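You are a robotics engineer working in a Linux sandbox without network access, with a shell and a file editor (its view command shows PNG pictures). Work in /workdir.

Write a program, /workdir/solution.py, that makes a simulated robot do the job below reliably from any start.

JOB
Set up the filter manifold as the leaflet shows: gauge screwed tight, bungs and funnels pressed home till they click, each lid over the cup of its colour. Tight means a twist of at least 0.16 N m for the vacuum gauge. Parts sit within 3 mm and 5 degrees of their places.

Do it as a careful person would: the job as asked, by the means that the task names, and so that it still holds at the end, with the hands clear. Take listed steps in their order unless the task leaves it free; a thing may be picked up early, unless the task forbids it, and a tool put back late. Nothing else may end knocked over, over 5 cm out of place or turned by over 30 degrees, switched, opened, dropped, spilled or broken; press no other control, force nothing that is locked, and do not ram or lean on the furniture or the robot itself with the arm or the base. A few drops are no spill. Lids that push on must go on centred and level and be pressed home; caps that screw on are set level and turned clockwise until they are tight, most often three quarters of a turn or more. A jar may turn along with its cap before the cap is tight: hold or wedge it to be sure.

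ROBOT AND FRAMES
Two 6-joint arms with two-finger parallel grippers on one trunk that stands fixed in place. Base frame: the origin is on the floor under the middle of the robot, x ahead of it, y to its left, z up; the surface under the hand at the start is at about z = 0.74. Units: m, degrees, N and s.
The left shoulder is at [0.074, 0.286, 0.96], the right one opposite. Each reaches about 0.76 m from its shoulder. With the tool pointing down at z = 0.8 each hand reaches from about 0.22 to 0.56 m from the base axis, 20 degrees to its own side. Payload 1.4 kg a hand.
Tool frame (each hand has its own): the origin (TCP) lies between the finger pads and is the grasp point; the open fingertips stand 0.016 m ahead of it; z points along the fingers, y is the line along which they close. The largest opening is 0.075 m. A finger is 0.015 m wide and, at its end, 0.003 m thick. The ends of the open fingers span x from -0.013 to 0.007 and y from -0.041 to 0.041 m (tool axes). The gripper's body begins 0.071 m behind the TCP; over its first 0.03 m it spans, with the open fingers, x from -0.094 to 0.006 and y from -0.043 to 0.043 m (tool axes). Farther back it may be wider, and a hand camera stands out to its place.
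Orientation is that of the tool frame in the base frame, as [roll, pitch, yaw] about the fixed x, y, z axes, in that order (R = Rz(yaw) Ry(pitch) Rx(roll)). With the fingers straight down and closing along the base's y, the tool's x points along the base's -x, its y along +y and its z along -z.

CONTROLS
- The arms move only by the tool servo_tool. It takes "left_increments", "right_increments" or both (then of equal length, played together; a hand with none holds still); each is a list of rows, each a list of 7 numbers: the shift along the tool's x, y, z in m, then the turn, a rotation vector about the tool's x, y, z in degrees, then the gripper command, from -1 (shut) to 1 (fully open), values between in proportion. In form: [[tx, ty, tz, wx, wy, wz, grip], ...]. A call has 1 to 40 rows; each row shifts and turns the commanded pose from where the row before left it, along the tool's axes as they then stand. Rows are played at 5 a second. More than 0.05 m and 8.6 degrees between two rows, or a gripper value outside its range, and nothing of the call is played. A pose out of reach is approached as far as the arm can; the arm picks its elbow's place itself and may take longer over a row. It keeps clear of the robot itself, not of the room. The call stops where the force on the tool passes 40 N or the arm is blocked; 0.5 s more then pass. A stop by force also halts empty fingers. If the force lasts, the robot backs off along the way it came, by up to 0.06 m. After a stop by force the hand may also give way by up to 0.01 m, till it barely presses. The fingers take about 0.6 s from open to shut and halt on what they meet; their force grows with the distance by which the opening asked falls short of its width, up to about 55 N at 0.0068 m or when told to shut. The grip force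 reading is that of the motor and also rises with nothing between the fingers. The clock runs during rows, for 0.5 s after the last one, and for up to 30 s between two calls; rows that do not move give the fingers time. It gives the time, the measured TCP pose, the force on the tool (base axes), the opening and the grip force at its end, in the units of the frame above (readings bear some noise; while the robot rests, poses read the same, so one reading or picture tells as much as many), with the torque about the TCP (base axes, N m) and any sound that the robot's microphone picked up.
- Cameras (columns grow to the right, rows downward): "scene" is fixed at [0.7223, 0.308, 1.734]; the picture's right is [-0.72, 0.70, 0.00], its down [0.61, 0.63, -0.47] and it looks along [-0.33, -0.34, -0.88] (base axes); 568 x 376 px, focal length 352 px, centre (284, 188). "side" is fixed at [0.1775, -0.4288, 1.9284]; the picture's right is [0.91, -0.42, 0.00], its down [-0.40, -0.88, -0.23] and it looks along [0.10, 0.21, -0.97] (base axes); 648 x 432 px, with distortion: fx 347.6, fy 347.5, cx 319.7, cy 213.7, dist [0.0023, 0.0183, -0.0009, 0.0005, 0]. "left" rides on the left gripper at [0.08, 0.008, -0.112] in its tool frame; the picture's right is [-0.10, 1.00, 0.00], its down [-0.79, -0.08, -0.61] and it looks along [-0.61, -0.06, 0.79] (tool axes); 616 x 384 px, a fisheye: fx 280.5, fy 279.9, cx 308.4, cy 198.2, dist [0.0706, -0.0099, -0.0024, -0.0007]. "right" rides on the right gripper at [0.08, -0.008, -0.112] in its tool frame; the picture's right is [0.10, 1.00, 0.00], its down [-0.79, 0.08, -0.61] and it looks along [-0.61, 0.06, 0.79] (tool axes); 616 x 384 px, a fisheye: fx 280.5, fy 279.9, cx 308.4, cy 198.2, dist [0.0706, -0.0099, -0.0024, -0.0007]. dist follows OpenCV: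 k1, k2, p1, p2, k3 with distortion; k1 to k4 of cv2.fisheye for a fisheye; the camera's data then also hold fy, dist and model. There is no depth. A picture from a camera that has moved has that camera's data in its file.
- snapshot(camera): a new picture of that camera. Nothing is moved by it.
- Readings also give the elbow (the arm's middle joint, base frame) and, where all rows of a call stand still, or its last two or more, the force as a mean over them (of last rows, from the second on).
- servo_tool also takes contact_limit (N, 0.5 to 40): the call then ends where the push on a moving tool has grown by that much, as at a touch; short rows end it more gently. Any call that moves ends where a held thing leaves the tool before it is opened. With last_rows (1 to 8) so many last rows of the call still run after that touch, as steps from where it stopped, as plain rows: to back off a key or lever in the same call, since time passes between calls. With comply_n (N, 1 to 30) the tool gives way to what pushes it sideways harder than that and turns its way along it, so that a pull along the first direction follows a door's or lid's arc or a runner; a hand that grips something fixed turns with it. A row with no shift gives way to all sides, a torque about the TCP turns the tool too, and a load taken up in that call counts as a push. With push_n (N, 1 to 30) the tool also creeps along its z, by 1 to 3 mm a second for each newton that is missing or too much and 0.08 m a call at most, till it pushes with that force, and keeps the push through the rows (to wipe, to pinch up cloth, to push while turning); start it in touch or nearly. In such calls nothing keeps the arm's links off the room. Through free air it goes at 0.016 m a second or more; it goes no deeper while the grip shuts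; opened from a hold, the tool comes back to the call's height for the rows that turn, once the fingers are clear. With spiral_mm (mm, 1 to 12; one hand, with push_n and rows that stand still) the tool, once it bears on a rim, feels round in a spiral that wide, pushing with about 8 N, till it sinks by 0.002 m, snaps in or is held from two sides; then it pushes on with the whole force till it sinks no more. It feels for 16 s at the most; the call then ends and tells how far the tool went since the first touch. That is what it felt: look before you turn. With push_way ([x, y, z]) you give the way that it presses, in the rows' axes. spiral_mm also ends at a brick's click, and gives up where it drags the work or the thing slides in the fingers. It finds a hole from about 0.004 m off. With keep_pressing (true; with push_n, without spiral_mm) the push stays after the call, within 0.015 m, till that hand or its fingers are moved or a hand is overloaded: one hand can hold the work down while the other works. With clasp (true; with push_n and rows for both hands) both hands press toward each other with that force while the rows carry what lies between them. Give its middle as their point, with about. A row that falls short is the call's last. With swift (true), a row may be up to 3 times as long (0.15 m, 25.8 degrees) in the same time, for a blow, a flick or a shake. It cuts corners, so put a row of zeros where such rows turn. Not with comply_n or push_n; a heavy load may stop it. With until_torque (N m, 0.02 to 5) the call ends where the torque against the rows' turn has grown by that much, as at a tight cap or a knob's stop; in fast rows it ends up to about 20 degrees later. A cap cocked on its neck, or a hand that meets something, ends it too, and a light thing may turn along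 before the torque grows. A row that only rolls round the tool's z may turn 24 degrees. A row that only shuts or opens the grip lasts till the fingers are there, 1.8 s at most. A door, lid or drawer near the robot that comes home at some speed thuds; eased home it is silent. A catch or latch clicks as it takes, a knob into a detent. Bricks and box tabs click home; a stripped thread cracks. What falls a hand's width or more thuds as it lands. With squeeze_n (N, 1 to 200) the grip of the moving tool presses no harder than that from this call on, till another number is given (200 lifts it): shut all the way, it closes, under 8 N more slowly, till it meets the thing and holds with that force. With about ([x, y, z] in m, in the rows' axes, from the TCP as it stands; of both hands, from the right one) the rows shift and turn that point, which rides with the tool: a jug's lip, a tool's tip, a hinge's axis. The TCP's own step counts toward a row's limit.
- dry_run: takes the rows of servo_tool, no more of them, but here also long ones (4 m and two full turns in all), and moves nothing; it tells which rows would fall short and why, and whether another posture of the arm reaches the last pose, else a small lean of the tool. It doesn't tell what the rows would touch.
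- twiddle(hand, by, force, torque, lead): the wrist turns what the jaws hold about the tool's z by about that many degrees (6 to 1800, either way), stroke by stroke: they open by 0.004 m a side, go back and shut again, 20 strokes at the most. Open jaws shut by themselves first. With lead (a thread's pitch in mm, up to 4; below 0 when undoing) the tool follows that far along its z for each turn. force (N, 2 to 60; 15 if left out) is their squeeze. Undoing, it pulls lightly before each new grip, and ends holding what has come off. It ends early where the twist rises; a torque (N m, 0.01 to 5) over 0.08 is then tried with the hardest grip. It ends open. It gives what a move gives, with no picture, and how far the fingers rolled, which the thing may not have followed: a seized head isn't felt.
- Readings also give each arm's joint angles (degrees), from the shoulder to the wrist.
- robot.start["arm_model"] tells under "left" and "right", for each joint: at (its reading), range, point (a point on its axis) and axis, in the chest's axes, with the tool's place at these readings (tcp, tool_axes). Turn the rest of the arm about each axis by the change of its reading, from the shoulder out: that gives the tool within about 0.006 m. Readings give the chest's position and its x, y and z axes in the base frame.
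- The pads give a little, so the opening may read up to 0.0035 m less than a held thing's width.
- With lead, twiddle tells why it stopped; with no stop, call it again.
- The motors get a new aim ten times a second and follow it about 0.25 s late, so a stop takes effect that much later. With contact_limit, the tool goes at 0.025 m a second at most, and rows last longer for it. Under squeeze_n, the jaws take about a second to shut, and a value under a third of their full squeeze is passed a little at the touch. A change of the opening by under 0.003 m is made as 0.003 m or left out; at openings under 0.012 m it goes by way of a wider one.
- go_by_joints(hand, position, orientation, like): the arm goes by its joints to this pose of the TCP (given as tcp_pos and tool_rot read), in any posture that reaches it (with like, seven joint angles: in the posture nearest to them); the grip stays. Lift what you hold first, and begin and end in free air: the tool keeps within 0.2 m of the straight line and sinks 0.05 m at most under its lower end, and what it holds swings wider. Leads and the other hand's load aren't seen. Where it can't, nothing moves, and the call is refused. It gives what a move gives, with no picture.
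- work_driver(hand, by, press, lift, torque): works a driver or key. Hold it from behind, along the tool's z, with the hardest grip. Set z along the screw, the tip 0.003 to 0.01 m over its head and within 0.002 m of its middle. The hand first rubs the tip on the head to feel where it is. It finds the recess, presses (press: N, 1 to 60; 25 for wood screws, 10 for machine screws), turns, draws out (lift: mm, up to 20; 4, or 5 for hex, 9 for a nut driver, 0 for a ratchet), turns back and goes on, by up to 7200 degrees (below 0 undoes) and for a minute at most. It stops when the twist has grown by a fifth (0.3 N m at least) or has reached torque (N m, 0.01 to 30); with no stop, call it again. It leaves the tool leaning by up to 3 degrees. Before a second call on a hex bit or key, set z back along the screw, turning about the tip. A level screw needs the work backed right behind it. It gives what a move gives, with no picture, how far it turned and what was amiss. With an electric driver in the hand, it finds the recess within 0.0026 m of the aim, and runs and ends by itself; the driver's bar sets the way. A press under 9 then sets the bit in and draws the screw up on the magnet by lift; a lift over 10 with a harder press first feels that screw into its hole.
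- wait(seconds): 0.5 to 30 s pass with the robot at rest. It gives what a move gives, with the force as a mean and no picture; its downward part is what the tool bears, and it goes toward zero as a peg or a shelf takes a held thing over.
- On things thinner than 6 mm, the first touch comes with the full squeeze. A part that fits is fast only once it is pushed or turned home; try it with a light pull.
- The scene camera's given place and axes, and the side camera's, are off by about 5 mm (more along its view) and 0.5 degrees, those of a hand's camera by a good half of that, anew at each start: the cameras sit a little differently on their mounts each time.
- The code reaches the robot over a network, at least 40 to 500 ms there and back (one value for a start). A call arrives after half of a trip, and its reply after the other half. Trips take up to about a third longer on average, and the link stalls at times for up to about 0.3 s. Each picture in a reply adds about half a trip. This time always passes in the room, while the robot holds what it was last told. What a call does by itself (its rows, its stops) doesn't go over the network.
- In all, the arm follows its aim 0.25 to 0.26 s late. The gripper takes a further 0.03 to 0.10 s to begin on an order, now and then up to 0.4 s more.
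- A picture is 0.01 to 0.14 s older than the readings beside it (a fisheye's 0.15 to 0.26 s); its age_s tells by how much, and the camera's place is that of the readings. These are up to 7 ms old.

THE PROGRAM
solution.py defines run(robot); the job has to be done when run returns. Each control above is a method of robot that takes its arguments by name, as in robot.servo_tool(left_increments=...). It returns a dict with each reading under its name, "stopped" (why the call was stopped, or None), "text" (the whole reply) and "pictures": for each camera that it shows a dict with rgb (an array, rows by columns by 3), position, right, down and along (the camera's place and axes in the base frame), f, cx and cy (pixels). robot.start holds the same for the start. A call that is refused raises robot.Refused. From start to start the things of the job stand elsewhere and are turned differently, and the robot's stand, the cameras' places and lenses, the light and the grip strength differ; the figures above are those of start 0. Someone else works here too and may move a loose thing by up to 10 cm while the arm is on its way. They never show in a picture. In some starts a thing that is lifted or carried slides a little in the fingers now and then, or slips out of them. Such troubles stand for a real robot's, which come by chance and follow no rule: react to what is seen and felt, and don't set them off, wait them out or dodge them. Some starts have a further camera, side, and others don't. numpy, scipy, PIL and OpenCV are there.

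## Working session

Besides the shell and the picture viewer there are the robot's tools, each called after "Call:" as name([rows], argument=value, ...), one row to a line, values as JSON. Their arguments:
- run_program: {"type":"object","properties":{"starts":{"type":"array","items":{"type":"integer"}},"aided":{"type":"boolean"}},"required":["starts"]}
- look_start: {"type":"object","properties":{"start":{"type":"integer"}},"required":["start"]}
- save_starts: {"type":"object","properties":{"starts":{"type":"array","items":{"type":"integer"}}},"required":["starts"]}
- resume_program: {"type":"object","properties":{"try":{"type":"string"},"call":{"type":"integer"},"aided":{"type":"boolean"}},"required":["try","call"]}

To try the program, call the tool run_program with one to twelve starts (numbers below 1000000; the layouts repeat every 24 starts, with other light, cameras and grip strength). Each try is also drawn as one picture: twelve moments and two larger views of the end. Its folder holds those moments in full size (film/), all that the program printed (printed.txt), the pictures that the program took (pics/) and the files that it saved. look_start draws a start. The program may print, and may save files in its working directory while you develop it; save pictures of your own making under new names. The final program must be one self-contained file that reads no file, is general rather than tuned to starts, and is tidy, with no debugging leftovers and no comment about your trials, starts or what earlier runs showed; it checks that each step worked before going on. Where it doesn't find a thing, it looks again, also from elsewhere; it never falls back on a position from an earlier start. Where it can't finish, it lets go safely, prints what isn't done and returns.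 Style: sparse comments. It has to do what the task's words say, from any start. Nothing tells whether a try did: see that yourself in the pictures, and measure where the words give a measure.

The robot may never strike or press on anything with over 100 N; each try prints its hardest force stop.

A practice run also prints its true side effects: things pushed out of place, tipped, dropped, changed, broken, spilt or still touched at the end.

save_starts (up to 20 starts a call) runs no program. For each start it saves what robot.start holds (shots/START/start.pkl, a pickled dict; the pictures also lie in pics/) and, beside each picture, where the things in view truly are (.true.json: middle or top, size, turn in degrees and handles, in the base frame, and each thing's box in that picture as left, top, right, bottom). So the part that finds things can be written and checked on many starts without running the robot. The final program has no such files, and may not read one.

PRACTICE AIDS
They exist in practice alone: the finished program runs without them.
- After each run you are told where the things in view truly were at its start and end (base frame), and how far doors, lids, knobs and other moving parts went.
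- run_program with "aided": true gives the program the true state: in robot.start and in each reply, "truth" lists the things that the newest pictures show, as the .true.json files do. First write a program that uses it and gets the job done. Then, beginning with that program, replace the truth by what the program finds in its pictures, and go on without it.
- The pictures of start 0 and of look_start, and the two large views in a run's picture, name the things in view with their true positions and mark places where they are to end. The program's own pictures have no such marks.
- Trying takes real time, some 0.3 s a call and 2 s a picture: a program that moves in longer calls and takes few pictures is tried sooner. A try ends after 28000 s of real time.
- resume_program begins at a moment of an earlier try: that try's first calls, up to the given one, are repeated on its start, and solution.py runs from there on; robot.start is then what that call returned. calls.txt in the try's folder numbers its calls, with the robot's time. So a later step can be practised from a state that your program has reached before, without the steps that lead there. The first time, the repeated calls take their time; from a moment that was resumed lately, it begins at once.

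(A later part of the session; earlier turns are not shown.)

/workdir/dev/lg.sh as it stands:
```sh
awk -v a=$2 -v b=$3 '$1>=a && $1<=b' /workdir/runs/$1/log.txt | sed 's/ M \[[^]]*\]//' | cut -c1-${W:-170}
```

```bash
cd /workdir; cat src/h_work.py
```

```text
# ---------------------------------------------------------------- the job

# Viewpoints round each shoulder: bearing, radius, height, and the tool's yaw and pitch.
SURVEY = {
    "left": ((10, 0.26, 0.95, 0, -5), (8, 0.47, 0.94, -10, 12), (-14, 0.52, 0.97, 0, 24), (-10, 0.40, 0.94, -75, 5),
             (-35, 0.50, 0.93, 10, 55), (-38, 0.49, 0.96, 0, 18), (-55, 0.42, 0.94, 70, 8), (-30, 0.35, 0.95, 0, 0),
             (-50, 0.25, 0.96, 0, -3)),
    "right": ((45, 0.25, 0.96, 0, -3), (42, 0.40, 0.94, -70, 5), (25, 0.50, 0.97, 0, 22), (10, 0.36, 0.95, 0, 0),
              (0, 0.48, 0.93, 0, 55), (-2, 0.50, 0.97, 0, 22), (-24, 0.55, 0.96, 0, 26), (-35, 0.44, 0.93, 75, 5),
              (-47, 0.54, 0.97, 0, 25), (-28, 0.35, 0.95, 0, 0), (-60, 0.35, 0.97, 0, 3), (-15, 0.23, 0.96, 0, -3))}
SOFT, GENTLE, FIRM = 12, 20, 40
SQUEEZE = {"bung": SOFT, "support": FIRM, "funnel": FIRM}
TIGHT = 0.3
# The greatest lean of the tool at which a part is pressed home without a new grasp.
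STEEP_ENOUGH = {"bung": 33, "funnel": 25}
PATIENCE = 12


def posture(arm, bearing, radius, z, yaw, pitch):
    return arm.ik(flat(shoulder(arm.hand)) + turn(2, bearing) @ [radius, 0, z], tool(bearing + yaw, pitch))[0]


def parked(arm):
    return posture(arm, 49 * SIDE[arm.hand], 0.27, 1.02, 0, 14)


def rise(kind):
    return (SEATS[kind][2] - SEATS[kind][0]) / 1000


class Job:
    """One arm works at a time while the other stays parked."""

    def __init__(self, robot):
        self.arms = [Arm(robot, hand) for hand in SIDE]
        self.arm, self.bench = self.arms[-1], None
        self.setbacks = self.misfits = 0
        self.begun, self.shifted, self.dice = set(), [], np.random.default_rng(0)

    def survey(self):
        views = []
        self.arm.follow([parked(self.arm)])
        for swerve in (0, 8):
            for arm in self.arms:
                for bearing, *rest in SURVEY[arm.hand]:
                    arm.follow([posture(arm, bearing + swerve, *rest)])
                    views.append(arm.snapshot())
                arm.follow([parked(arm)])
            landmarks = calibrate(self.arms, views)
            manifold = find_manifold(views)
            if manifold:
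                return Bench(views, landmarks, manifold)
        raise Trouble("the manifold was not found")

    def use(self, arm):
        if arm is not self.arm:
            self.travel(parked(self.arm))
            self.arm = arm

    def travel(self, goal):
        arm = self.arm
        for _ in range(3):
            arm.follow(find_path(arm, goal, self.bench.bodies), 0.03 if arm.held else 0.04)
            if norm(arm.pose[0] - arm.fk(goal)[0]) < 0.03:
                return
        raise Trouble("the arm fell short")

    def choose(self, costs):
        """The easiest grasp, by preference for the arm in use; after setbacks others get their turn."""
        if np.isinf(costs.min()):
            raise Trouble("no room for the hand")
        change = [[0.2 * (arm is not self.arm)] for arm in self.arms]
        return np.argmin(costs + change + 0.4 * max(self.setbacks - 1, 0) * self.dice.exponential(size=costs.shape))

    def search(self):
        """Looks over the bench until nothing is missing, beginning near the hand."""
        bench, here, views = self.bench, self.arm.pose[0], []
        points = [(arm, posture(arm, bearing + self.dice.uniform(-4, 4), *rest))
                  for arm in self.arms for bearing, *rest in SURVEY[arm.hand]]
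        for arm, q in sorted(points, key=lambda s: norm(s[0].fk(s[1])[0] - here) + 0.2 * (s[0] is not self.arm)):
            self.use(arm)
            arm.grip = 1
            postures = raised(arm, q)
            self.travel(postures[np.argmax(np.minimum(slack(arm, postures, bench.bodies), 0.028))])
            views.append(arm.look())
            bench.review(views[-1])
            if len(views) > 1:
                bench.find_again(views)
            if not bench.astray and not bench.missing():
                return
        bench.find_missing(views, 0.65 * LIKELY)
        bench.doubted.clear()

    def approach(self, arm, gap, p, R, body, find, checks=0):
        """Brings the hand to a planned pose, which follows the body as each new view finds it."""
        self.use(arm)
        arm.grip = 2 * gap / OPEN - 1
        way = way_out(p, R) if gap else Z
        self.travel(arm.reach(p + HOVER * way, R))
        lowest = 0.0
        for lift in [0.025, 0] + [0] * checks:
            view = arm.look()
            seen = find(view)
            ray = seen.middle - view.p
            seen.move(max(lowest - seen.middle[2], 0) * (Z - flat(ray) / max(-ray[2], norm(flat(ray)))))
            if norm(seen.middle - body.middle) > 0.018:
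                raise Trouble(f"a {body.kind} has moved")
            swing = align(flat(body.axis), flat(seen.axis)) if abs(body.axis[2]) < 0.9 else np.eye(3)
            goal = seen.middle + swing @ (p - body.middle) + lift * way
            if norm(goal - arm.pose[0]) < 0.004:
                break
            if arm.settle(goal, swing @ R, 0.003 if lift else 0.001):
                # The table was met early, so the body is nearer than it looked.
                lowest = min(arm.pose[0][2] - p[2], 0.009) + body.middle[2]
        return seen

    def grasp(self, arm, width, p, R, body, find, squeeze):
        seen = self.approach(arm, opening(width, R), p, R, body, find, checks=2)
        arm.set_gap(0, squeeze_n=squeeze)
        if abs(arm.gap - width) > 0.005:
            arm.set_gap(0)
        if not -0.008 < arm.gap - width < 0.005:
            arm.set_gap(opening(width, R))
            raise Trouble(f"the fingers missed a {body.kind}")
        return seen

    def let_go(self):
        """Frees the hand after a setback; a held part goes back on the table."""
        arm = self.arm
        if arm.held:
            arm.set_gap(0)
        for rest in find_rests(self.bench, arm)[:3] if arm.laden else ():
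            with contextlib.suppress(Trouble):
                if arm.laden:
                    arm.line(arm.pose[0] + 0.04 * Z)
                    return self.set_down(*rest)
        if arm.laden:
            arm.lower(2.5, 0.3)
        self.withdraw()

    def withdraw(self):
        arm = self.arm
        arm.held = None
        if arm.gap > EMPTY:
            arm.set_gap(opening(arm.gap, arm.pose[1]))
        p, R = arm.pose
        arm.line(p + np.clip(1.04 - p[2], 0, HOVER) * (way_out(p, R) if arm.gap > EMPTY else Z), step=0.015)

    def loose_finder(self, part):
        sightings = []

        def find(view):
            if sightings and self.bench.shown(view, part) < 0.45:
                return sightings[-1]
            seen = self.bench.refit(view, part)
            if seen.quality < AGREEING:
                self.bench.forget(part)
                raise Trouble(f"a {part.kind} is not where it was")
            part.move(flat(seen.middle - part.middle), seen.R @ part.R.T, part.middle)
            if not sightings and self.bench.review(view):
                raise Trouble("something nearby has moved")
            sightings.append(seen)
            return seen

        return find

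    def seated_finder(self, place):
        def find(view):
            part, slot, _ = self.bench.inspect(view, place)
            if not part or norm(flat(part.p - slot.p)) > 0.014 or angle(part.axis, Z) > 16:
                self.bench.reopen(place, part)
            return slot if part.kind == "gauge" else part

        return find

    def pick(self, part, arm, width, p, R):
        aside = (part.middle - p) @ R[:, 1]
        seen = self.grasp(arm, width, p, R, part.at(part.p), self.loose_finder(part), SQUEEZE.get(part.kind, GENTLE))
        p, R = arm.pose
        seen.move(R[:, 1] * (aside + (p - seen.middle) @ R[:, 1]))
        self.bench.loose.remove(part)
        fit([arm.look()], [seen], [TRUNK, *self.bench.bodies], [2, 2, 0, 1, 1, 3], pivot=p)
        arm.hold(seen)
        arm.heard = ""
        arm.line(p + HOVER * way_out(p, R), step=0.015)

    def drag(self, part, arm, p, R, shift):
        self.approach(arm, 0, p + 0.008 * Z, R, part.at(part.p), self.loose_finder(part))
        self.bench.loose.remove(part)
        if arm.lower(3, 0.02):
            arm.line(arm.pose[0] + shift, step=0.004, **arm.pressing(4))
        self.withdraw()

    def set_down(self, target, R):
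        arm = self.arm
        way = way_out(*arm.bringing(target, R, 0))
        self.travel(arm.reach(*arm.bringing(target, R, HOVER * way)))
        arm.check_load(arm.look())
        arm.settle(*arm.bringing(target, R, 0.008 * way), 0.002)
        arm.lower(2.5, 0.04)
        if arm.load.middle[2] > target.middle[2] + 0.015:
            raise Trouble(f"a {target.kind} did not reach the table")
        self.bench.loose.append(target.at(target.p + flat(arm.load.p - target.p)))
        self.withdraw()

    def insert(self, place, R):
        arm, kind = self.arm, place[0]
        home, entered, _ = np.divide(SEATS[kind], 1000)
        self.travel(arm.reach(*arm.bringing(self.bench.slot(*place), R, (rise(kind) + 0.028) * Z)))
        view = arm.look()
        slot = self.bench.sight(view, place, [arm.check_load(view)])
        # A single view is least sure of the distance, so a part that rides on the rim is tried nearer and farther.
        frame = turn(2, heading(slot.p - view.p) + 180 * (angle(R[:, 2], -Z) > 33))
        for offset in ((0, 0), (2.5, 0), (-2.5, 0), (0, 2), (0, -2), (5, 0), (-5, 0)):
            arm.line(*arm.bringing(slot, R, (rise(kind) + 0.012) * Z), 0.01)
            view = arm.look()
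            slot = self.bench.sight(view, place, [arm.check_load(view)])
            if angle(R @ arm.held.axis, Z) > 25:
                break
            arm.settle(*arm.bringing(slot, R, frame @ [*offset, 4] / 1000 + rise(kind) * Z))
            bearing = arm.lower(7 if kind == "bung" else 3.5, rise(kind) + 0.011)
            if "snap" in arm.heard or bearing and arm.load.p[2] - slot.p[2] < entered - home:
                arm.held = None
                return self.bench.seated.append(place)
            if not bearing:
                break
        self.misfits += 1
        raise Trouble(f"a {kind} would not go in")

    def click(self, forces):
        for force in forces:
            if "snap" not in self.arm.heard:
                self.arm.press(force, 1.2)

    def carry(self, start, stop, place=None):
        choice = self.choose(start.costs + stop.costs)
        arm, _, _, R = stop.hold(choice)
        self.pick(start.body, *start.hold(choice))
        if not place:
            return self.set_down(stop.body, R)
        self.insert(place, R)
        if angle(R[:, 2], -Z) < STEEP_ENOUGH.get(place[0], -1):
            arm.set_gap(0, squeeze_n=FIRM)
            self.click((10, 18, 23))
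        if "snap" in arm.heard and place[0] in STEEP_ENOUGH:
            self.bench.done.append(place)
        self.withdraw()

    def hold_at(self, place):
        stop = Stop(self.arms, self.bench.slot(*place), self.bench.neighbours(place), 0.003)
        return *stop.hold(self.choose(stop.costs)), stop.body

    def press_home(self, place):
        """Presses a bung with the fingertips, a funnel in a firm grasp."""
        arm, width, p, R, part = self.hold_at(place)
        arm.heard = ""
        if part.kind == "bung":
            self.approach(arm, 0.022, part.top + 0.005 * Z - R @ FINGERTIP, R, part, self.seated_finder(place))
            arm.lower(5, 0.02)
        else:
            self.grasp(arm, width, p, R, part, self.seated_finder(place), GENTLE)
            if "thud" in arm.heard:
                # What has fallen may be the disc, which a funnel that is home would shut out.
                arm.hold(part)
                self.misfits = 2
                self.bench.reopen(place, None)
            arm.set_gap(0, squeeze_n=FIRM + 5 * self.setbacks)
        self.click((12, 19, 25, 30))
        self.withdraw()
        return "snap" in arm.heard

    def screw(self, place):
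        gauge = self.bench.slot(*place)
        width, gap, grip_at = GRIPS["gauge"][0][0] / 1000, 0.062, 0.031 * Z
        arm, frames = longest_stroke(self.arms, gauge, grip_at, gap, self.bench.neighbours(place))
        p = grip_at + self.grasp(arm, width, gauge.p + grip_at, frames[0], gauge, self.seated_finder(place), FIRM).p
        stroke, stops = arm.ik(p + 0 * frames[:, 0], frames)[0], 0
        for _ in range(int(2600 / (STROKE_STEP * len(frames))) + 2):
            stops = stops + 1 if arm.follow(stroke[1:], until_torque=TIGHT, **arm.pressing(3)) else 0
            if stops == 2:
                break
            arm.set_gap(gap)
            arm.follow(stroke[norm(stroke - arm.joints).argmin()::-1])
            arm.settle(p, frames[0], 0.0012)
            arm.set_gap(0)
        self.withdraw()
        return stops == 2

    def centre(self, place):
        """Nips a disc across the line that it was last held along, which brings it off its support's rim."""
        disc = self.bench.slot(*place)
        arm, frames = longest_stroke(self.arms, disc, 0.0245 * Z, 0.066, self.bench.neighbours(place))
        for _ in range(3):
            R = frames[np.argmin(np.maximum(abs(frames[:, :, 1] @ self.arm.pose[1][:, 1]), 0.1))]
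            self.approach(arm, 0.066, disc.p + 0.0245 * Z, R, disc, self.seated_finder(place))
            for gap in (0.05, 0.0395):
                arm.set_gap(gap)
            self.withdraw()
            present, _, straight = self.bench.inspect(arm.look(), place)
            if straight:
                break
        return bool(present)

    def inspect(self, place):
        p, R = self.arm.pose
        if norm(flat(p - self.bench.slot(*place).p)) > 0.06 or angle(R[:, 2], -Z) > 45:
            arm, _, p, R, _ = self.hold_at(place)
            self.use(arm)
            self.travel(arm.reach(p + HOVER * Z, R))
        return self.bench.inspect(self.arm.look(), place)

    def secure(self, place):
        """Finishes a part that has been set at its place, and checks how it sits."""
        finish = {"gauge": self.screw, "bung": self.press_home, "disc": self.centre, "funnel": self.press_home}
        if not (place[0] in finish and finish[place[0]](place)):
            part, _, straight = self.inspect(place)
            if not straight:
                self.bench.reopen(place, part)
            if place[0] in finish:
                raise Trouble(f"a {place[0]} did not come home")
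        self.bench.done.append(place)

    def check_stacks(self):
        """Makes sure that the topmost part over each cup is still there."""
        for place in {index: (kind, index) for kind, index in PLACES[1:] if (kind, index) in self.bench.done}.values():
            part, _, straight = self.inspect(place)
            if not part or place[0] == "lid" and not straight:
                self.bench.reopen(place, part)

    def start_of(self, part):
        return Stop(self.arms, part, without(self.bench.bodies, part))

    def goal_of(self, place):
        slot = self.bench.slot(*place)
        return Stop(self.arms, slot, self.bench.clear_of(place), rise(place[0]) + 0.005, [slot.p - 0.057 * Z])

    def shift_aside(self, part):
        goal = self.goal_of(self.bench.open_places(part.kind)[0])
        cost, route = find_route(self.bench, self.start_of(part), goal, direct=False)
        if np.isfinite(cost):
            self.carry(*route[:2])
            self.shifted.append(self.bench.loose[-1])
        return np.isfinite(cost)

    def make_room(self):
        """Moves a part out of a spot that the growing stacks would shut off; tells whether there was one."""
        bench, order = self.bench, list(SEATS)
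        for part in around(bench.loose, bench.manifold.middle, 0.3):
            step = order.index(part.kind)
            later = [body for body in without(bench.loose, part) if order.index(body.kind) >= step]
            stacks = [bench.slot(*place) for place in PLACES if order.index(place[0]) <= step]
            then = Stop(self.arms, part, bench.fixed + [bench.manifold] + stacks + later).costs.min()
            if then > HOP and self.start_of(part).costs.min() + HOP < then and self.shift_aside(part):
                return True
        return False

    def bring(self, kind):
        """Takes the most awkward part of this kind to its place, or a step nearer."""
        goals = {place: self.goal_of(place) for place in self.bench.open_places(kind)}
        starts = [self.start_of(part) for part in self.bench.loose if part.kind == kind]
        if not starts:
            self.setbacks += 3
            raise Trouble(f"a {kind} was not found")
        for start in sorted(starts, key=lambda stop: (stop.body.p[2] < TABLE + 0.05, -stop.costs.min())):
            place = min((place for place in goals if goals[place].body.colour == start.body.colour),
                        key=lambda place: best_route(start, [], goals[place])[0] - 2 * min(goals[place].costs.min(), 9))
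            cost, route = find_route(self.bench, start, goals[place])
            if np.isfinite(cost):
                return self.carry(*route[:2], place if len(route) == 2 else None)
        self.free_up(starts[self.setbacks % len(starts)])

    def free_up(self, start):
        """Helps a part that has no way to its place: moves a neighbour, turns it over or draws it nearer."""
        bench, part = self.bench, start.body
        if any(map(self.shift_aside, around(without(bench.loose, part, *self.shifted), part.middle, 0.08))):
            return
        if stop := find_turn(bench, start):
            self.carry(start, stop)
            bench.loose.pop()
        elif plan := find_drag(self.arms, part, without(bench.bodies, part)):
            self.drag(part, *plan)
        else:
            bench.forget(part)
            raise Trouble(f"a {part.kind} is out of reach")

    def step(self, kind):
        """Does the next thing for the parts of this kind."""
        bench = self.bench
        if bench.astray or any(name == kind or self.setbacks == 1 for name, _ in bench.missing()):
            self.search()
        waiting = without(bench.seated, *bench.done)
        if waiting:
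            self.secure(waiting[0])
        elif self.misfits >= 2:
            self.misfits = 0
            self.check_stacks()
        elif kind in self.begun or not self.make_room():
            self.begun.add(kind)
            self.bring(kind)
        if not self.undone():
            self.check_stacks()

    def undone(self):
        return [place for place in PLACES if not self.bench or place not in self.bench.done]

    def work(self):
        self.bench = self.survey()
        for count in range(len(PLACES)):
            self.setbacks, self.misfits, self.shifted = 0, 0, []
            for _ in range(2 * PATIENCE):
                try:
                    self.step(self.undone()[0][0])
                except Trouble:
                    self.setbacks += 1
                    if self.setbacks >= PATIENCE:
                        raise
                    with contextlib.suppress(Trouble):
                        self.let_go()
                if len(self.bench.done) > count:
                    break
            else:
                raise Trouble("no headway")


def run(robot):
    job = Job(robot)
    try:
        job.work()
    except Trouble as trouble:
        names = [kind if kind == "gauge" else f"{kind} over the {COLOURS[index]} cup" for kind, index in job.undone()]
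        print(f"Gave up: {trouble}. Not done: {', '.join(names)}.")
        with contextlib.suppress(Trouble):
            job.let_go()
    if job.bench:
        with contextlib.suppress(Trouble):
            job.travel(parked(job.arm))
```

```bash
cd /workdir; cat src/d_arm.py; cat src/f_detect.py
```

```text
# ---------------------------------------------------------------- arms

# How far the readings may be off: joint zeros and play (degrees), sag (degrees per m of lever),
# and the seats of the camera and of the shoulder (m, radians).
ZERO_SPREAD = np.array([0.6, 0.6, 0.6, 2.5, 2.5, 2.5])
PLAY_SPREAD = np.array([0.1, 0.05, 0.05, 0.12, 0.12, 0.12])
SAG, SAG_SPREAD = np.array([0, 0.5, 0.5, 5, 4, 0]), np.array([0, 0.8, 0.8, 2.5, 3, 0])
MOUNT_SPREAD = np.repeat([0.0003, 0.003], 3)
BASE_SPREAD = np.array([0.01, 0.007, 0.004, 0.005, 0.017, 0])
HAND_MASS_AT = np.array([-0.04, 0, -0.12])
EMPTY = 0.008


class Trouble(Exception):
    """A step did not go as planned."""


class Arm:
    """One arm; poses and joint angles are the true ones, with the readings' errors taken out."""

    def __init__(self, robot, hand):
        self.robot, self.hand = robot, hand
        self.reply = robot.start
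        self.grip = 2 * self.gap / OPEN - 1
        self.errors = np.zeros((4, 6))
        self.held = self.white = None
        self.heard = ""
        view = View(robot.snapshot(camera=hand)["pictures"][hand])
        p, R = self.read_pose()
        self.mount = (view.p - p) @ R, R.T @ view.R

    @property
    def gap(self):
        return self.reply[self.hand + "_finger_gap"]

    def read_pose(self):
        return (np.array(self.reply[self.hand + "_tcp_pos"]),
                Rotation.from_euler("xyz", self.reply[self.hand + "_tool_rot"], degrees=True).as_matrix())

    def read_joints(self):
        return ik(self.hand, *self.read_pose())[0]

    def levers(self, q):
        p, R, points, axes = chain(self.hand, q)
        return np.cross((p + R @ HAND_MASS_AT)[..., None, :] - points, axes)[..., 2]

    @property
    def zero(self):
        return ZERO_SPREAD * self.errors[0]

    def bias(self, q):
        return self.zero + (SAG + SAG_SPREAD * self.errors[1]) * self.levers(q)

    def base(self):
        shift, rotation = (BASE_SPREAD * self.errors[3]).reshape(2, 3)
        R = spin(rotation)
        return shoulder(self.hand) + shift - R @ shoulder(self.hand), R

    def chain(self, q):
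        shift, B = self.base()
        p, R, points, axes = chain(self.hand, q)
        return p @ B.T + shift, B @ R, points @ B.T + shift, axes @ B.T

    def fk(self, q):
        return self.chain(q)[:2]

    def ik(self, p, R):
        shift, B = self.base()
        return ik(self.hand, (p - shift) @ B, B.T @ R, self.zero)

    def reach(self, p, R, spare=0.8):
        """Joint angles for a pose, with the tool leaning outward if it has to."""
        leans = spin(np.outer(np.radians(np.arange(45)), np.cross(unit(flat(p - shoulder(self.hand))), Z)))
        q, margin = self.ik(p, leans @ R)
        return q[np.argmax(np.minimum(margin, spare))]

    @property
    def joints(self):
        q = self.read_joints()
        return q + self.bias(q)

    @property
    def pose(self):
        return self.fk(self.joints)

    def place_view(self, view):
        """Sets the view's pose; returns its change with the arm's errors and with the view's joint play."""
        p, R, points, axes = self.chain(view.joints + self.bias(view.joints) + PLAY_SPREAD * view.play)
        shift, rotation = (MOUNT_SPREAD * self.errors[2]).reshape(2, 3)
        view.p, view.R = p + R @ (shift + spin(rotation) @ self.mount[0]), R @ spin(rotation) @ self.mount[1]
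        joint = np.radians(np.concatenate([np.cross(axes, view.p - points), axes], 1).T)
        mount = np.block([[R, -skew(view.p - p) @ R], [0 * R, R]])
        base = np.block([[np.eye(3), -skew(view.p - points[0])], [0 * R, np.eye(3)]])
        sag = joint * SAG_SPREAD * self.levers(view.joints)
        return np.hstack([joint * ZERO_SPREAD, sag, mount * MOUNT_SPREAD, base * BASE_SPREAD]), joint * PLAY_SPREAD

    def view_of(self, picture):
        view = View(picture)
        view.arm, view.joints, view.play = self, self.read_joints(), np.zeros(6)
        self.place_view(view)
        return view

    def snapshot(self):
        return self.view_of(self.robot.snapshot(camera=self.hand)["pictures"][self.hand])

    def look(self):
        view = self.snapshot()
        view.cover(Body("hand", *self.pose, shape=gripper(self.gap)))
        return view

    @property
    def laden(self):
        return bool(self.held) and self.gap > EMPTY

    @property
    def load(self):
        p, R = self.pose
        return self.held.at(p + R @ self.held.p, R @ self.held.R)

    def hold(self, body):
        p, R = self.pose
        self.held = body.at((body.p - p) @ R, R.T @ body.R)

    def check_load(self, view):
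        """Follows the held part if the view shows that it has slid; a disc's outline is too vague for that."""
        if not self.laden:
            raise Trouble("a part has slipped out")
        load, R = self.load, self.pose[1]
        if load.kind == "disc":
            return load
        seen = locate(view, [load.tilted(R[:, 1], tilt) for tilt in (0, -9, 9)], (), 0.012, [4, 0.5, 4, 1, 3, 1], R)
        still = fit([view], [self.load], (), [0.2] * 6)
        if seen.quality > max(still + 0.15, AGREEING):
            if norm(seen.middle - load.middle) > 0.002 or angle(seen.axis, load.axis) > 2.5:
                self.hold(seen)
        return self.load

    def bringing(self, target, R, shift):
        """The tool pose, turned much like R, that puts the held part at a shift from the target."""
        R = align(R @ self.held.axis, target.axis) @ R
        return target.p + shift - R @ self.held.p, R

    def find_mount(self, views):
        """Places the camera on the hand by the outline of the open fingers."""
        fingers = Body("hand", np.zeros(3), np.eye(3), shape=gripper(OPEN))
        for view in views:
            view.p, view.R = self.mount
        slide(views, [fingers], (), grid(0.01, 0.0005) @ self.mount[1].T, solid=False)
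        for _ in range(2):
            fit(views, [fingers], (), [2, 2, 2, 0.05, 0.05, 0.05], pivot=np.zeros(3), solid=False)
        views[0].cover(fingers)
        self.mount = (self.mount[0] - fingers.p) @ fingers.R, fingers.R.T @ self.mount[1]
        for view in views:
            view.free = views[0].free
            self.place_view(view)

    def find_white(self, views):
        spots = grid(0.2, 0.01) * [1, 2, 0] + [0.45, -0.25, TABLE]
        self.white = np.median(np.concatenate([sample(v.rgb, v.project(spots[v.shows(spots)])) for v in views]), 0)

    def servo(self, rows, **options):
        """Plays the rows and tells whether the torque asked for ended them."""
        for first in range(0, len(rows), 40):
            chunk = [[*map(float, row), float(np.clip(self.grip, -1, 1))] for row in rows[first:first + 40]]
            try:
                self.reply = self.robot.servo_tool(**{self.hand + "_increments": chunk}, **options)
            except self.robot.Refused as refusal:
                raise Trouble(str(refusal)) from refusal
            self.heard += str(self.reply.get("heard") or "")
            stopped = self.reply["stopped"]
            if stopped and "torque grew" in stopped:
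                return True
            if stopped:
                self.held = None if "left the tool" in stopped else self.held
                raise Trouble(stopped)
        return False

    def set_gap(self, gap, **options):
        self.grip = 2 * gap / OPEN - 1
        self.servo(np.zeros((2, 6)), **options)

    def pressing(self, force):
        return {"push_n": force, "push_way": (-self.read_pose()[1][2]).tolist()}

    def press(self, force, seconds):
        self.servo(np.zeros((round(5 * seconds), 6)), **self.pressing(force))

    def follow(self, path, step=0.045, **options):
        """Goes through the joint angles of the path, by at most step a row."""
        knots = np.concatenate([[self.joints], path])
        fine = blend(knots, np.linspace(0, len(knots) - 1, 20 * len(knots)))
        p, R = self.fk(fine)
        twist = np.degrees(norm(rotvec(R[:-1].transpose(0, 2, 1) @ R[1:])))
        effort = np.cumsum(np.r_[0, np.maximum(norm(np.diff(p, axis=0)) / step, twist / 7.8) + 1e-9])
        q = blend(fine, np.interp(np.linspace(0, effort[-1], int(effort[-1]) + 2), effort, np.arange(len(fine))))
        p, R, _, _ = chain(self.hand, q - self.bias(q - self.bias(q)))
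        rows = np.hstack([np.einsum("nji,nj->ni", R[:-1], np.diff(p, axis=0)),
                          np.degrees(rotvec(R[:-1].transpose(0, 2, 1) @ R[1:]))])
        return self.servo(np.vstack([rows, np.zeros(6)]), **options)

    def line(self, p, R=None, step=0.02, **options):
        """Goes straight to a pose."""
        here, facing = self.pose
        shares = np.linspace(0, 1, 9)[1:, None]
        turns = spin(shares * rotvec(facing.T @ (facing if R is None else R)))
        return self.follow(list(map(self.reach, here + shares * (p - here), facing @ turns)), step, **options)

    def ease(self):
        """Rises until the hand no longer bears on anything, and tells whether it had to."""
        rises = 0
        while self.reply[self.hand + "_ft_force"][2] > (4 if rises else 7) and rises < 5:
            self.line(self.pose[0] + 0.003 * Z)
            rises += 1
        return rises > 0

    def settle(self, p, R, within=0.0008):
        """Goes to a pose in spite of the joints' friction and overshoot; tells whether it touched down early."""
        R, gain, touched = self.fk(self.reach(p, R))[1], 1.0, False
        for _ in range(7):
            here, facing = self.pose
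            way, length = unit(p - here), norm(p - here)
            if norm((p - here) * [1, 1, 0.6]) < within / gain and norm(rotvec(facing.T @ R)) < 20 * within:
                break
            self.line(here + gain * max(0.65 * length, length - 0.001) * way, R, 0.01)
            covered = (self.pose[0] - here) @ way
            if self.ease():
                p, touched = flat(p) + max(p[2], self.pose[0][2] + 0.001) * Z, True
            elif length > 0.009 and covered < 0.3 * length:
                raise Trouble("the hand is held up")
            elif covered > 1.5 * length + 0.001:
                gain *= 0.65
        return touched

    def lower(self, force, depth):
        """Sinks by at most this depth and tells whether the hand or its load came to bear on something."""
        floor, height = self.pose[0][2] - depth, np.inf
        while floor < self.pose[0][2] < height - 0.002:
            height = self.pose[0][2]
            self.press(force, 0.8)
        return self.pose[0][2] > floor


def blend(rows, at):
    return np.stack([np.interp(at, np.arange(len(rows)), column) for column in np.transpose(rows)], -1)


# ---------------------------------------------------------------- finding things

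CELL = 0.004
BENCH = np.stack(np.meshgrid(np.arange(0.1, 0.9, CELL), np.arange(-1.0, 0.5, CELL), [TABLE]), -1)[:, :, 0]
IN_REACH = np.minimum(*(norm(flat(BENCH - shoulder(hand))) for hand in SIDE)) < 0.8
KIT = {("gauge", None): 1, ("bung", None): 3, ("support", None): 3, ("disc", None): 3, ("funnel", None): 3,
       **{("lid", colour): 1 for colour in COLOURS}}
# The paint that gives each kind away, with that paint's height and radius.
LOOKS = {"gauge": ("dial", 0.032, 0.024), "bung": ("brown", 0.02, 0.018), "support": ("cream", 0.04, 0.024),
         "disc": ("speckled", 0.009, 0.018), "funnel": ("amber", 0.035, 0.028), "lid": (None, 0.012, 0.026),
         "rack": ("slate", 0.025, 0.06)}
# The tilts at which each kind can rest, and how readily each is believed.
RESTS = {"gauge": {0: 1, 180: 0.9, 51: 0.9, 90: 0.8}, "bung": {0: 1, 180: 0.95, 71: 0.9, 90: 0.9},
         "support": {0: 1, 58: 0.9, 180: 0.8, 90: 0.7}, "disc": {0: 1, 90: 0.65},
         "funnel": {90: 1, 0: 1, 180: 0.9}, "lid": {0: 1, 138: 0.9, 180: 0.85}}
# In the leaflet's order: the height of each part's foot when it is home, when it has surely entered,
# and when it first meets its seat (mm).
SEATS = {"gauge": (58, 63.5, 70), "bung": (64, 73, 80), "support": (68, 83, 92), "disc": (119, 127, 124),
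         "funnel": (116.5, 120.5, 124), "lid": (184, 187.7, 191.5)}
PLACES = [(kind, index) for kind in SEATS for index in range(1 if kind == "gauge" else 3)]


def without(bodies, *left_out):
    return [body for body in bodies if body not in left_out]


def around(bodies, point, reach):
    return [body for body in bodies if norm(body.middle - point) < body.shape.size + reach]


def visible(view, points, covers):
    seen = view.shows(points)
    for cover in covers:
        seen[seen] = ~cover.hides(points[seen], view.p, -0.0004)
    return seen


def best_views(views, body, others, count):
    """The nearest views that show most of a body."""
    worth = np.array([visible(view, body.corners[::5], others).mean() ** 2 / norm(view.p - body.middle)
                      for view in views])
    return [views[i] for i in np.argsort(-worth)[:count] if worth[i] > 0.4 * worth.max()]


def paint_map(views, paint, height, radius):
    """For each cell of the bench, how much of this paint the views show round it at that height."""
    points = BENCH + height * Z
    total, weight = np.zeros((2, *BENCH.shape[:2]), np.float32)
    for view in views:
        steepness = (view.p[2] - points[..., 2]) / norm(points - view.p) - 0.3
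        window = np.ix_(*(np.nonzero(np.any(steepness > 0, axis))[0] for axis in (1, 0)))
        share = view.shows(points[window]) * np.maximum(steepness[window], 0) ** 3
        total[window] += share * view.painted(paint, points[window])
        weight[window] += share
    inner, outer = (cv2.GaussianBlur(total / (weight + 0.001), (0, 0), k * radius / CELL) for k in (0.65, 1.6))
    return (inner - 1.2 * outer) * IN_REACH * weight / (weight + 0.02)


def peaks(values, count):
    tops = np.argwhere((values == cv2.dilate(values, np.ones((9, 9), np.uint8))) & (values > 0.03))
    return [BENCH[i, j] for i, j in sorted(tops, key=lambda top: -values[tuple(top)])[:count]]


def resting(kind, spot, tilt=0, yaw=0, colour=None):
    """A body on the table with its middle over the spot."""
    shape, R = SHAPES[kind], turn(2, yaw) @ turn(1, tilt)
    return Body(kind, flat(spot - R @ shape.middle) + (TABLE - np.min(shape.corners @ R[2])) * Z, R, colour)


def leaning(body):
    return [body] + [body.tilted(turn(2, yaw)[:, 0], 27 if yaw % 60 else 13) for yaw in range(0, 360, 30)]


def paint_share(views, body, others):
    shares = []
    for paint, points in body.shape.paints.items():
        points = body.p + points @ body.R.T
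        hits = [hit for view in views
                for hit in view.painted(paint or body.colour, points[visible(view, points, [body, *others])])]
        if len(hits) > 3:
            shares.append(np.mean(hits))
    return np.sqrt(np.mean(shares) * np.min(shares)) if shares else 0.0


def rate(views, body, others):
    """How sure it is that the body is there, from 0 to 1."""
    edges = slide(views, [body], others, np.zeros((1, 3)))
    shown = max((len(o.points) / o.possible for o in outlines(views, [body], others)), default=0)
    return edges * min(1.0, 0.1 + 1.2 * paint_share(views, body, others)) * min(1.0, shown / 0.8)


def likeliest(views, guesses, others, reach, spread=ON_TABLE):
    """The guess that, once fitted, agrees best with the views."""
    for body in guesses:
        body.quality = slide(views[:2], [body], others, grid(reach, max(0.002, reach / 13)))
        body.quality *= 0.1 + paint_share(views[:2], body, others)
    guesses = sorted(guesses, key=lambda body: -body.quality)[:3]
    for body in guesses:
        fit(views, [body], others, spread)
        body.quality = rate(views, body, others)
    return max(guesses, key=lambda body: body.quality)


def identify(views, kind, spot, colour, others, tilts, spread):
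    """The likeliest pose of a part near the spot, among these tilts."""
    others = around(others, spot, 0.2)
    views, best = best_views(views, resting(kind, spot), others, 3), None
    for tilt in tilts:
        belief = RESTS[kind][tilt]
        guesses = [resting(kind, spot, tilt, yaw, colour) for yaw in range(0, 360, 15 if tilt % 180 else 360)]
        body = likeliest(views, guesses, others, 0.012 + 0.45 * SHAPES[kind].size, spread)
        body.quality *= belief
        if best is None or body.quality > best.quality:
            best = body
        if best.quality > 0.55:
            break
    return best


def clashes(body, others):
    return any(norm(body.middle - other.middle) < 0.027 or other.distance(body.middle) < 0.004
               or other.distance(body.corners).min() < -0.009 for other in others)


def detect(views, kind, colour, others, count, tilts, spread=ON_TABLE):
    paint, height, radius = LOOKS[kind]
    spots = [spot for spot in peaks(paint_map(views, paint or colour, height, radius), 40)
             if all(body.distance(spot + height * Z) > 0 and norm(flat(body.middle - spot)) > 0.02 for body in others)]
    return [identify(views, kind, spot, colour, others, tilts, spread) for spot in spots[:count]]


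def find_manifold(views):
    red, green, blue = (peaks(paint_map(views, colour, 0.058, 0.018), 8) for colour in COLOURS)
    guesses = [Body("manifold", spot - CUPS[1] / 1000 * unit(way), turn(2, heading(way) + slack))
               for spot in green for way in [b - spot for b in blue] + [spot - r for r in red]
               if abs(norm(way) - 0.09) < 0.025 for slack in (-6, -3, 0, 3, 6)]
    guesses = [likeliest(best_views(views, body, (), 4), [body], (), 0.016) for body in guesses]
    return max((body for body in guesses if body.quality > 0.7 * LIKELY), key=lambda body: body.quality, default=None)


def find_rack(views, others):
    spots = [spot for spot in peaks(paint_map(views, *LOOKS["rack"]), 12)
             if all(other.distance(spot) > 0.04 for other in others)][:5]
    racks = [likeliest(best_views(views, resting("rack", spot), others, 4),
                       [resting("rack", spot, 0, yaw) for yaw in range(0, 180, 6)], others, 0.03) for spot in spots]
    return sorted((rack for rack in racks if rack.quality > 0.7 * LIKELY), key=lambda rack: -rack.quality)[:1]


def find_obstacles(landmarks):
    """The leaflet as a wedge, and a post under each other high landmark."""
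    marks = landmarks[(landmarks[:, 2] > TABLE + 0.062) & (norm(flat(landmarks)) < 1.2)]
    trios = marks[np.random.default_rng(0).integers(len(marks), size=(200, 3))]
    normals = unit(np.cross(trios[:, 1] - trios[:, 0], trios[:, 2] - trios[:, 0]))
    level = (np.abs(np.einsum("kni,ki->kn", marks - trios[:, :1], normals)) < 0.008) & (norm(normals) > 0.5)[:, None]
    sheet = marks[level[level.sum(1).argmax()]]
    middle = sheet.mean(0)
    normal = np.linalg.svd(sheet - middle)[2][2]
    along = unit(np.cross(normal, Z))
    up = np.cross(along, normal) / np.cross(along, normal)[2]
    spans = np.sort((sheet - middle) @ along)
    spans = max(np.split(spans, np.nonzero(np.diff(spans) > 0.12)[0] + 1), key=len)
    face = np.array([middle + s * along + (z - middle[2]) * up
                     for s in (spans.min() - 0.025, spans.max() + 0.025) for z in (TABLE, sheet[:, 2].max() + 0.02)])
    wedge = Shape(blocks=[1000 * np.vstack([face, flat(face + 0.2 * up) + TABLE * Z])])
    leaflet = Body("leaflet", np.zeros(3), np.eye(3), shape=wedge)
    posts = marks[(leaflet.distance(marks) > 0.12) & (marks[:, 2] > TABLE + 0.095)]
    return [leaflet] + [Body("post", top, np.eye(3), shape=POST) for top in posts]


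POST = Shape(tubes=[(0, 0, 35, -300, 20)])


class Bench:
    """What is known of the things on the bench."""

    def __init__(self, views, landmarks, manifold):
        self.fixed = find_obstacles(landmarks)
        self.manifold, self.astray = manifold, False
        self.loose, self.doubted, self.seated, self.done = [], [], [], []
        self.fixed += find_rack(views, self.bodies)
        self.find_missing(views)
        self.area = ConvexHull([body.middle[:2] for body in self.loose] + list(self.manifold.corners[:, :2]))

    @property
    def assembly(self):
        return [self.manifold] + [self.slot(*place) for place in self.seated]

    @property
    def bodies(self):
        return self.fixed + self.assembly + self.loose

    def slot(self, kind, index):
        """A part of this kind at its place."""
        spot = np.array([PORT if kind == "gauge" else CUPS[index], 0, SEATS[kind][0]]) / 1000
        colour = COLOURS[index] if kind == "lid" else None
        return Body(kind, self.manifold.p + self.manifold.R @ spot, self.manifold.R, colour)

    def open_places(self, kind):
        return [place for place in PLACES if place[0] == kind and place not in self.seated]

    def missing(self):
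        known = [(body.kind, body.colour) for body in self.bodies]
        return {name: count - known.count(name) for name, count in KIT.items() if known.count(name) < count}

    def find_missing(self, views, faintest=LIKELY):
        """Adds what the views show of the missing parts: first in their usual poses, then in any."""
        for usual, least in ((True, CERTAIN), (False, faintest)):
            found = []
            for (kind, colour), count in self.missing().items():
                tilts = list(RESTS[kind])[:1 if usual else None]
                found += detect(views, kind, colour, self.bodies, count + (7 if kind == "gauge" else 3), tilts)
            for body in sorted(found, key=lambda body: -body.quality):
                if body.quality > least and (body.kind, body.colour) in self.missing():
                    taken = self.bodies + [other for other in self.doubted if other.kind == body.kind]
                    self.loose += [] if clashes(body, taken) else [body]

    def forget(self, part):
        """Counts a part as missing; if it was never certain, the next search passes over its spot."""
        self.loose.remove(part)
        self.doubted += [part] if 0 < part.quality < CERTAIN else []

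    def refit(self, view, part):
        """A loose part as the view shows it."""
        others = [TRUNK, *around(without(self.bodies, part), part.middle, 0.2)]
        tilt = 0 if part.corners[:, 2].min() < TABLE + 0.015 else 3
        return locate(view, [part], others, 0.015, [5, 5, 3, tilt, tilt, 10])

    def shown(self, view, part):
        """The share of a part's outline that the view should show."""
        outline = Outline(view, [part], [TRUNK, *without(self.bodies, part)])
        return len(outline.points) / outline.possible

    def review(self, view):
        """Forgets the loose parts that the view should show but doesn't, and returns them."""
        gone = [part for part in around(self.loose, view.p, 0.3)
                if self.shown(view, part) > 0.9 and self.refit(view, part).quality < AGREEING]
        self.loose = without(self.loose, *gone)
        return gone

    def find_again(self, views):
        """Looks for what has gone missing, on the table and at the places that are due next."""
        manifold = self.astray and find_manifold(views)
        if manifold:
            self.manifold, self.astray = manifold, False
        due = self.open_places(next(kind for kind, index in PLACES if (kind, index) not in self.done))
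        for place in [] if self.astray else due:
            slot, others = self.slot(*place), self.neighbours(place)
            if (slot.kind, slot.colour) in self.missing() and norm(views[-1].p - slot.middle) < 0.35:
                part = locate(views[-1], leaning(slot), others, 0.02, [5, 5, 5, 4, 4, 0])
                if part.quality > CERTAIN and rate(views[-1:], part, others) > LIKELY:
                    self.seated.append(place)
        self.find_missing(views)

    def sight(self, view, place, covers):
        """A part at its place, as the view shows the manifold and what sits on it."""
        slot, manifold = self.slot(*place), self.manifold.at(self.manifold.p)
        parts = {other: self.slot(*other) for other in without(self.seated, place) if other[0] != "disc"}
        covers = covers + self.loose + [self.slot(*other) for other in without(self.seated, *parts)]
        whole = [manifold, *parts.values()]
        quality = fit([view], whole, covers, [3, 3, 2, 0.15, 0.15, 0.7], pivot=slot.p,
                      shifts=across(view, slot.p, 0.016, DEPTHS))
        self.astray = quality < AGREEING
        if self.astray:
            raise Trouble("the manifold is not where it was")
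        slot.move(manifold.p - self.manifold.p, manifold.R @ self.manifold.R.T, self.manifold.p)
        if quality > 0.6 and len(Outline(view, [manifold], covers + whole[1:]).points) > 100:
            self.manifold = manifold.at(flat(manifold.p) + TABLE * Z, turn(2, heading(manifold.R[:, 0])))
        # Supports sit in their bungs with some play.
        stack = [parts[other] for other in parts if other[1] == place[1] and other[0] in ("support", "funnel")]
        if stack:
            seat = (slot.p - stack[0].p) @ stack[0].R
            if fit([view], stack, covers + without(whole, *stack), [1, 1, 0.3, 0.7, 0.7, 0], pivot=slot.p) > AGREEING:
                slot.p = stack[0].p + stack[0].R @ seat
        slot.quality = quality
        return slot

    def neighbours(self, place):
        return self.fixed + self.loose + [self.manifold] + [self.slot(*other) for other in without(self.seated, place)]

    def clear_of(self, place):
        """All bodies except a part that sits askew at this place."""
        return without(self.bodies, *around(self.loose, self.slot(*place).middle, 0))

    def inspect(self, view, place):
        """What the view shows at a place: the part or None, how it ought to sit, and whether it does."""
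        slot, others = self.sight(view, place, []), self.neighbours(place)
        if slot.kind == "disc":
            share = paint_share([view], slot, others)
            return slot if share > 0.3 else None, slot, share > 0.88
        part = locate(view, [slot], others, 0.012, [3, 3, 3, 3, 3, 0])
        if part.quality < 0.6:
            part = locate(view, leaning(slot), others, 0.015, [5, 5, 5, 4, 4, 0])
        if part.quality < (CERTAIN if paint_share([view], part, others) > 0.2 else 0.7):
            return None, slot, False
        off = part.middle - slot.middle
        aside = norm(np.cross(off, unit(slot.middle - view.p)))
        return part, slot, aside < 0.0035 and norm(off) < 0.011 and angle(part.axis, slot.axis) < 8

    def reopen(self, place, part):
        """Counts a place as empty again, and a part that sits askew there as loose."""
        self.seated, self.done = without(self.seated, place), without(self.done, place)
        self.loose += [part] if part else []
        raise Trouble(f"a {place[0]} " + ("sits askew" if part else "is not at its place"))
```

```bash
cd /workdir/dev; W=190 sh lg.sh 033_start112 440 497; echo; W=190 sh lg.sh 033_start108 140 156
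```

```text
442 680   SLID 8.5 -1.1 8.9 turn 1.0
442 680   sight -1.9 0.6 0.5 q 0.62 
444 681   SLID 1.1 -0.0 1.9 turn 5.7
444 681   sight -2.3 0.1 1.6 q 0.57 
451 689   settle 7 left 1.1 -2.0 1.7
452 690   press 3.5 p 450.0 -289.4 895.3 F [3.4, -6.5, 3.7] gap 54.0  above 8.4
453 692   press 3.5 p 450.4 -289.7 894.9 F [2.9, -4.8, 3.8] gap 54.0  above 8.0
455 693   sight -0.3 1.8 -0.3 q 0.57 
462 700   settle 7 left 0.7 -1.2 1.5
463 702   press 3.5 p 451.7 -283.9 895.3 F [2.2, -7.1, 3.8] gap 54.0  above 10.3
464 703   press 3.5 p 451.9 -284.6 894.2 F [3.1, -7.8, 3.7] gap 54.0  above 9.2
466 704   sight 0.6 4.5 -0.6 q 0.57 
474 713   press 3.5 p 454.0 -284.5 894.3 F [-2.9, 2.0, 3.3] gap 54.0  above 9.4
476 714   SLID 10.6 0.8 5.6 turn 1.1
476 714   sight 2.5 4.4 0.0 q 0.61 
483 722   settle 7 left -1.2 2.4 -0.9
484 724   press 3.5 p 452.5 -283.6 898.3 F [5.8, -9.5, 0.6] gap 54.0  above 0.8
485 725   press 3.5 p 453.2 -285.3 894.4 F [2.3, -4.2, 3.9] gap 54.0  above -2.9
486 726   press 3.5 p 453.7 -285.7 893.5 F [0.3, -3.2, 4.0] gap 54.0  above -3.8
486 726   withdraw p 453.7 -285.7 893.5 F [0.3, -3.2, 4.0] gap 54.0 
491 738   inspect ('funnel', 2) False 0.0 0.0 0.0 tilt 0.1 q 0.00 true 
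491 738 TROUBLE a funnel is not at its place p 457.2 -294.9 994.0 F [-4.9, -0.4, -2.8] gap 69.0 
491 738   withdraw p 457.2 -294.9 994.0 F [-4.9, -0.4, -2.8] gap 69.0 
493 742 SEARCH {('funnel', None): 1}
497 745  found  funnel at 716.0 -773.1 767.7 tilt 90 {}
497 745 CARRY right  funnel at 432.3 3.1 767.7 tilt 90 pitch 38 roll -28 cost 0.5 -> ('funnel', 2) pitch 54 roll 63 cost 0.8 grip (55.5, 30, 0, 0, 0.1) cpu 68

140 295   sight -0.7 1.4 2.1 q 0.80 
142 297   sight -1.2 1.4 1.5 q 0.86 
145 302   press 7 p 529.3 -12.4 847.1 F [2.1, 0.4, 1.5] gap 37.0  above 8.2
146 303   press 7 p 529.6 -12.1 837.7 F [0.3, -0.3, 5.4] gap 37.0  above -1.1
147 304   press 7 p 529.6 -12.0 837.0 F [-4.7, -3.3, 8.8] gap 37.0  above -1.8
149 308   press 10 p 529.5 -11.9 836.5 F [-2.7, -2.4, 11.7] gap 36.6  
150 309   press 18 p 529.3 -12.1 835.0 F [-3.7, -2.0, 18.3] gap 36.6  
151 311   press 23 p 529.3 -12.4 833.1 F [-10.3, -7.1, 22.6] gap 37.0 snap 
151 311   withdraw p 529.3 -12.4 833.1 F [-10.3, -7.1, 22.6] gap 37.0 snap
152 313   HEARD pop
153 315 CARRY right  bung at 416.5 83.4 754.0 tilt 0 pitch 12 roll -1 cost 0.0 -> ('bung', 1) pitch 12 roll -1 cost 0.0 grip (38, 18.5, 11, 0, 0) cpu 38
155 317   refit bung 1.0 0.4 -0.1 q 0.83
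```

```bash
cd /workdir/dev; W=190 sh lg.sh 033_start112 405 442; ls ../runs/033_start112 | head -30; ls ../runs/033_start112 | grep fit_4[4-9]
```

```text
407 627   sight -0.8 0.8 0.1 q 0.62 
409 628   sight -1.1 2.5 -0.4 q 0.59 
413 633   press 3.5 p 457.4 -110.4 874.7 F [-2.7, -0.4, 0.3] gap 54.9  above 2.1
414 635   press 3.5 p 459.9 -109.7 872.7 F [-4.5, -1.7, 8.1] gap 54.9  above 0.1
414 635   withdraw p 459.9 -109.7 872.7 F [-4.5, -1.7, 8.1] gap 54.9 
418 641   inspect ('funnel', 0) True -0.2 -0.2 2.9 tilt 0.7 q 0.92 true 
421 644   inspect ('funnel', 0) True -0.2 -0.1 2.6 tilt 0.7 q 0.94 true 
423 646   inspect ('funnel', 0) True -0.2 0.3 2.2 tilt 0.4 q 0.82 true 
424 649   shut p 455.0 -111.5 924.7 F [1.6, 0.3, 1.8] gap 55.5 
426 652   press 12 p 454.3 -112.0 923.2 F [3.6, 1.2, 13.1] gap 54.9  
427 653   press 19 p 453.9 -112.0 920.9 F [-0.7, 0.0, 17.4] gap 54.9 snap 
427 653   withdraw p 453.9 -112.0 920.9 F [-0.7, 0.0, 17.4] gap 54.9 snap
429 656 CARRY left  funnel at 489.7 214.8 767.7 tilt 90 pitch 24 roll 63 cost 0.7 -> ('funnel', 2) pitch 66 roll -1 cost 1.4 grip (55.5, 4, 0, 0, 1) cpu 54
432 664   refit funnel -1.8 0.8 2.3 q 0.89
434 666   refit funnel -0.1 -0.1 1.2 q 0.84
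437 669   refit funnel -0.5 -0.5 2.0 q 0.88
438 671   shut p 478.1 194.7 768.7 F [1.1, 0.7, 0.5] gap 54.9 
442 680   SLID 8.5 -1.1 8.9 turn 1.0
442 680   sight -1.9 0.6 0.5 q 0.62 
cal.pkl
calls.pkl
calls.txt
film
film.png
fit_058_sight.jpg
fit_060_sight.jpg
fit_071_inspect.jpg
fit_074_inspect.jpg
fit_077_inspect.jpg
fit_135_sight.jpg
fit_137_sight.jpg
fit_159_sight.jpg
fit_161_sight.jpg
fit_187_sight.jpg
fit_189_sight.jpg
fit_215_sight.jpg
fit_217_sight.jpg
fit_228_inspect.jpg
fit_246_sight.jpg
fit_248_sight.jpg
fit_265_inspect.jpg
fit_277_sight.jpg
fit_279_sight.jpg
fit_291_inspect.jpg
fit_303_sight.jpg
fit_305_sight.jpg
fit_319_inspect.jpg
fit_321_inspect.jpg
fit_328_inspect.jpg
fit_442_sight.jpg
fit_444_sight.jpg
fit_455_sight.jpg
fit_466_sight.jpg
fit_476_sight.jpg
fit_491_inspect.jpg
```

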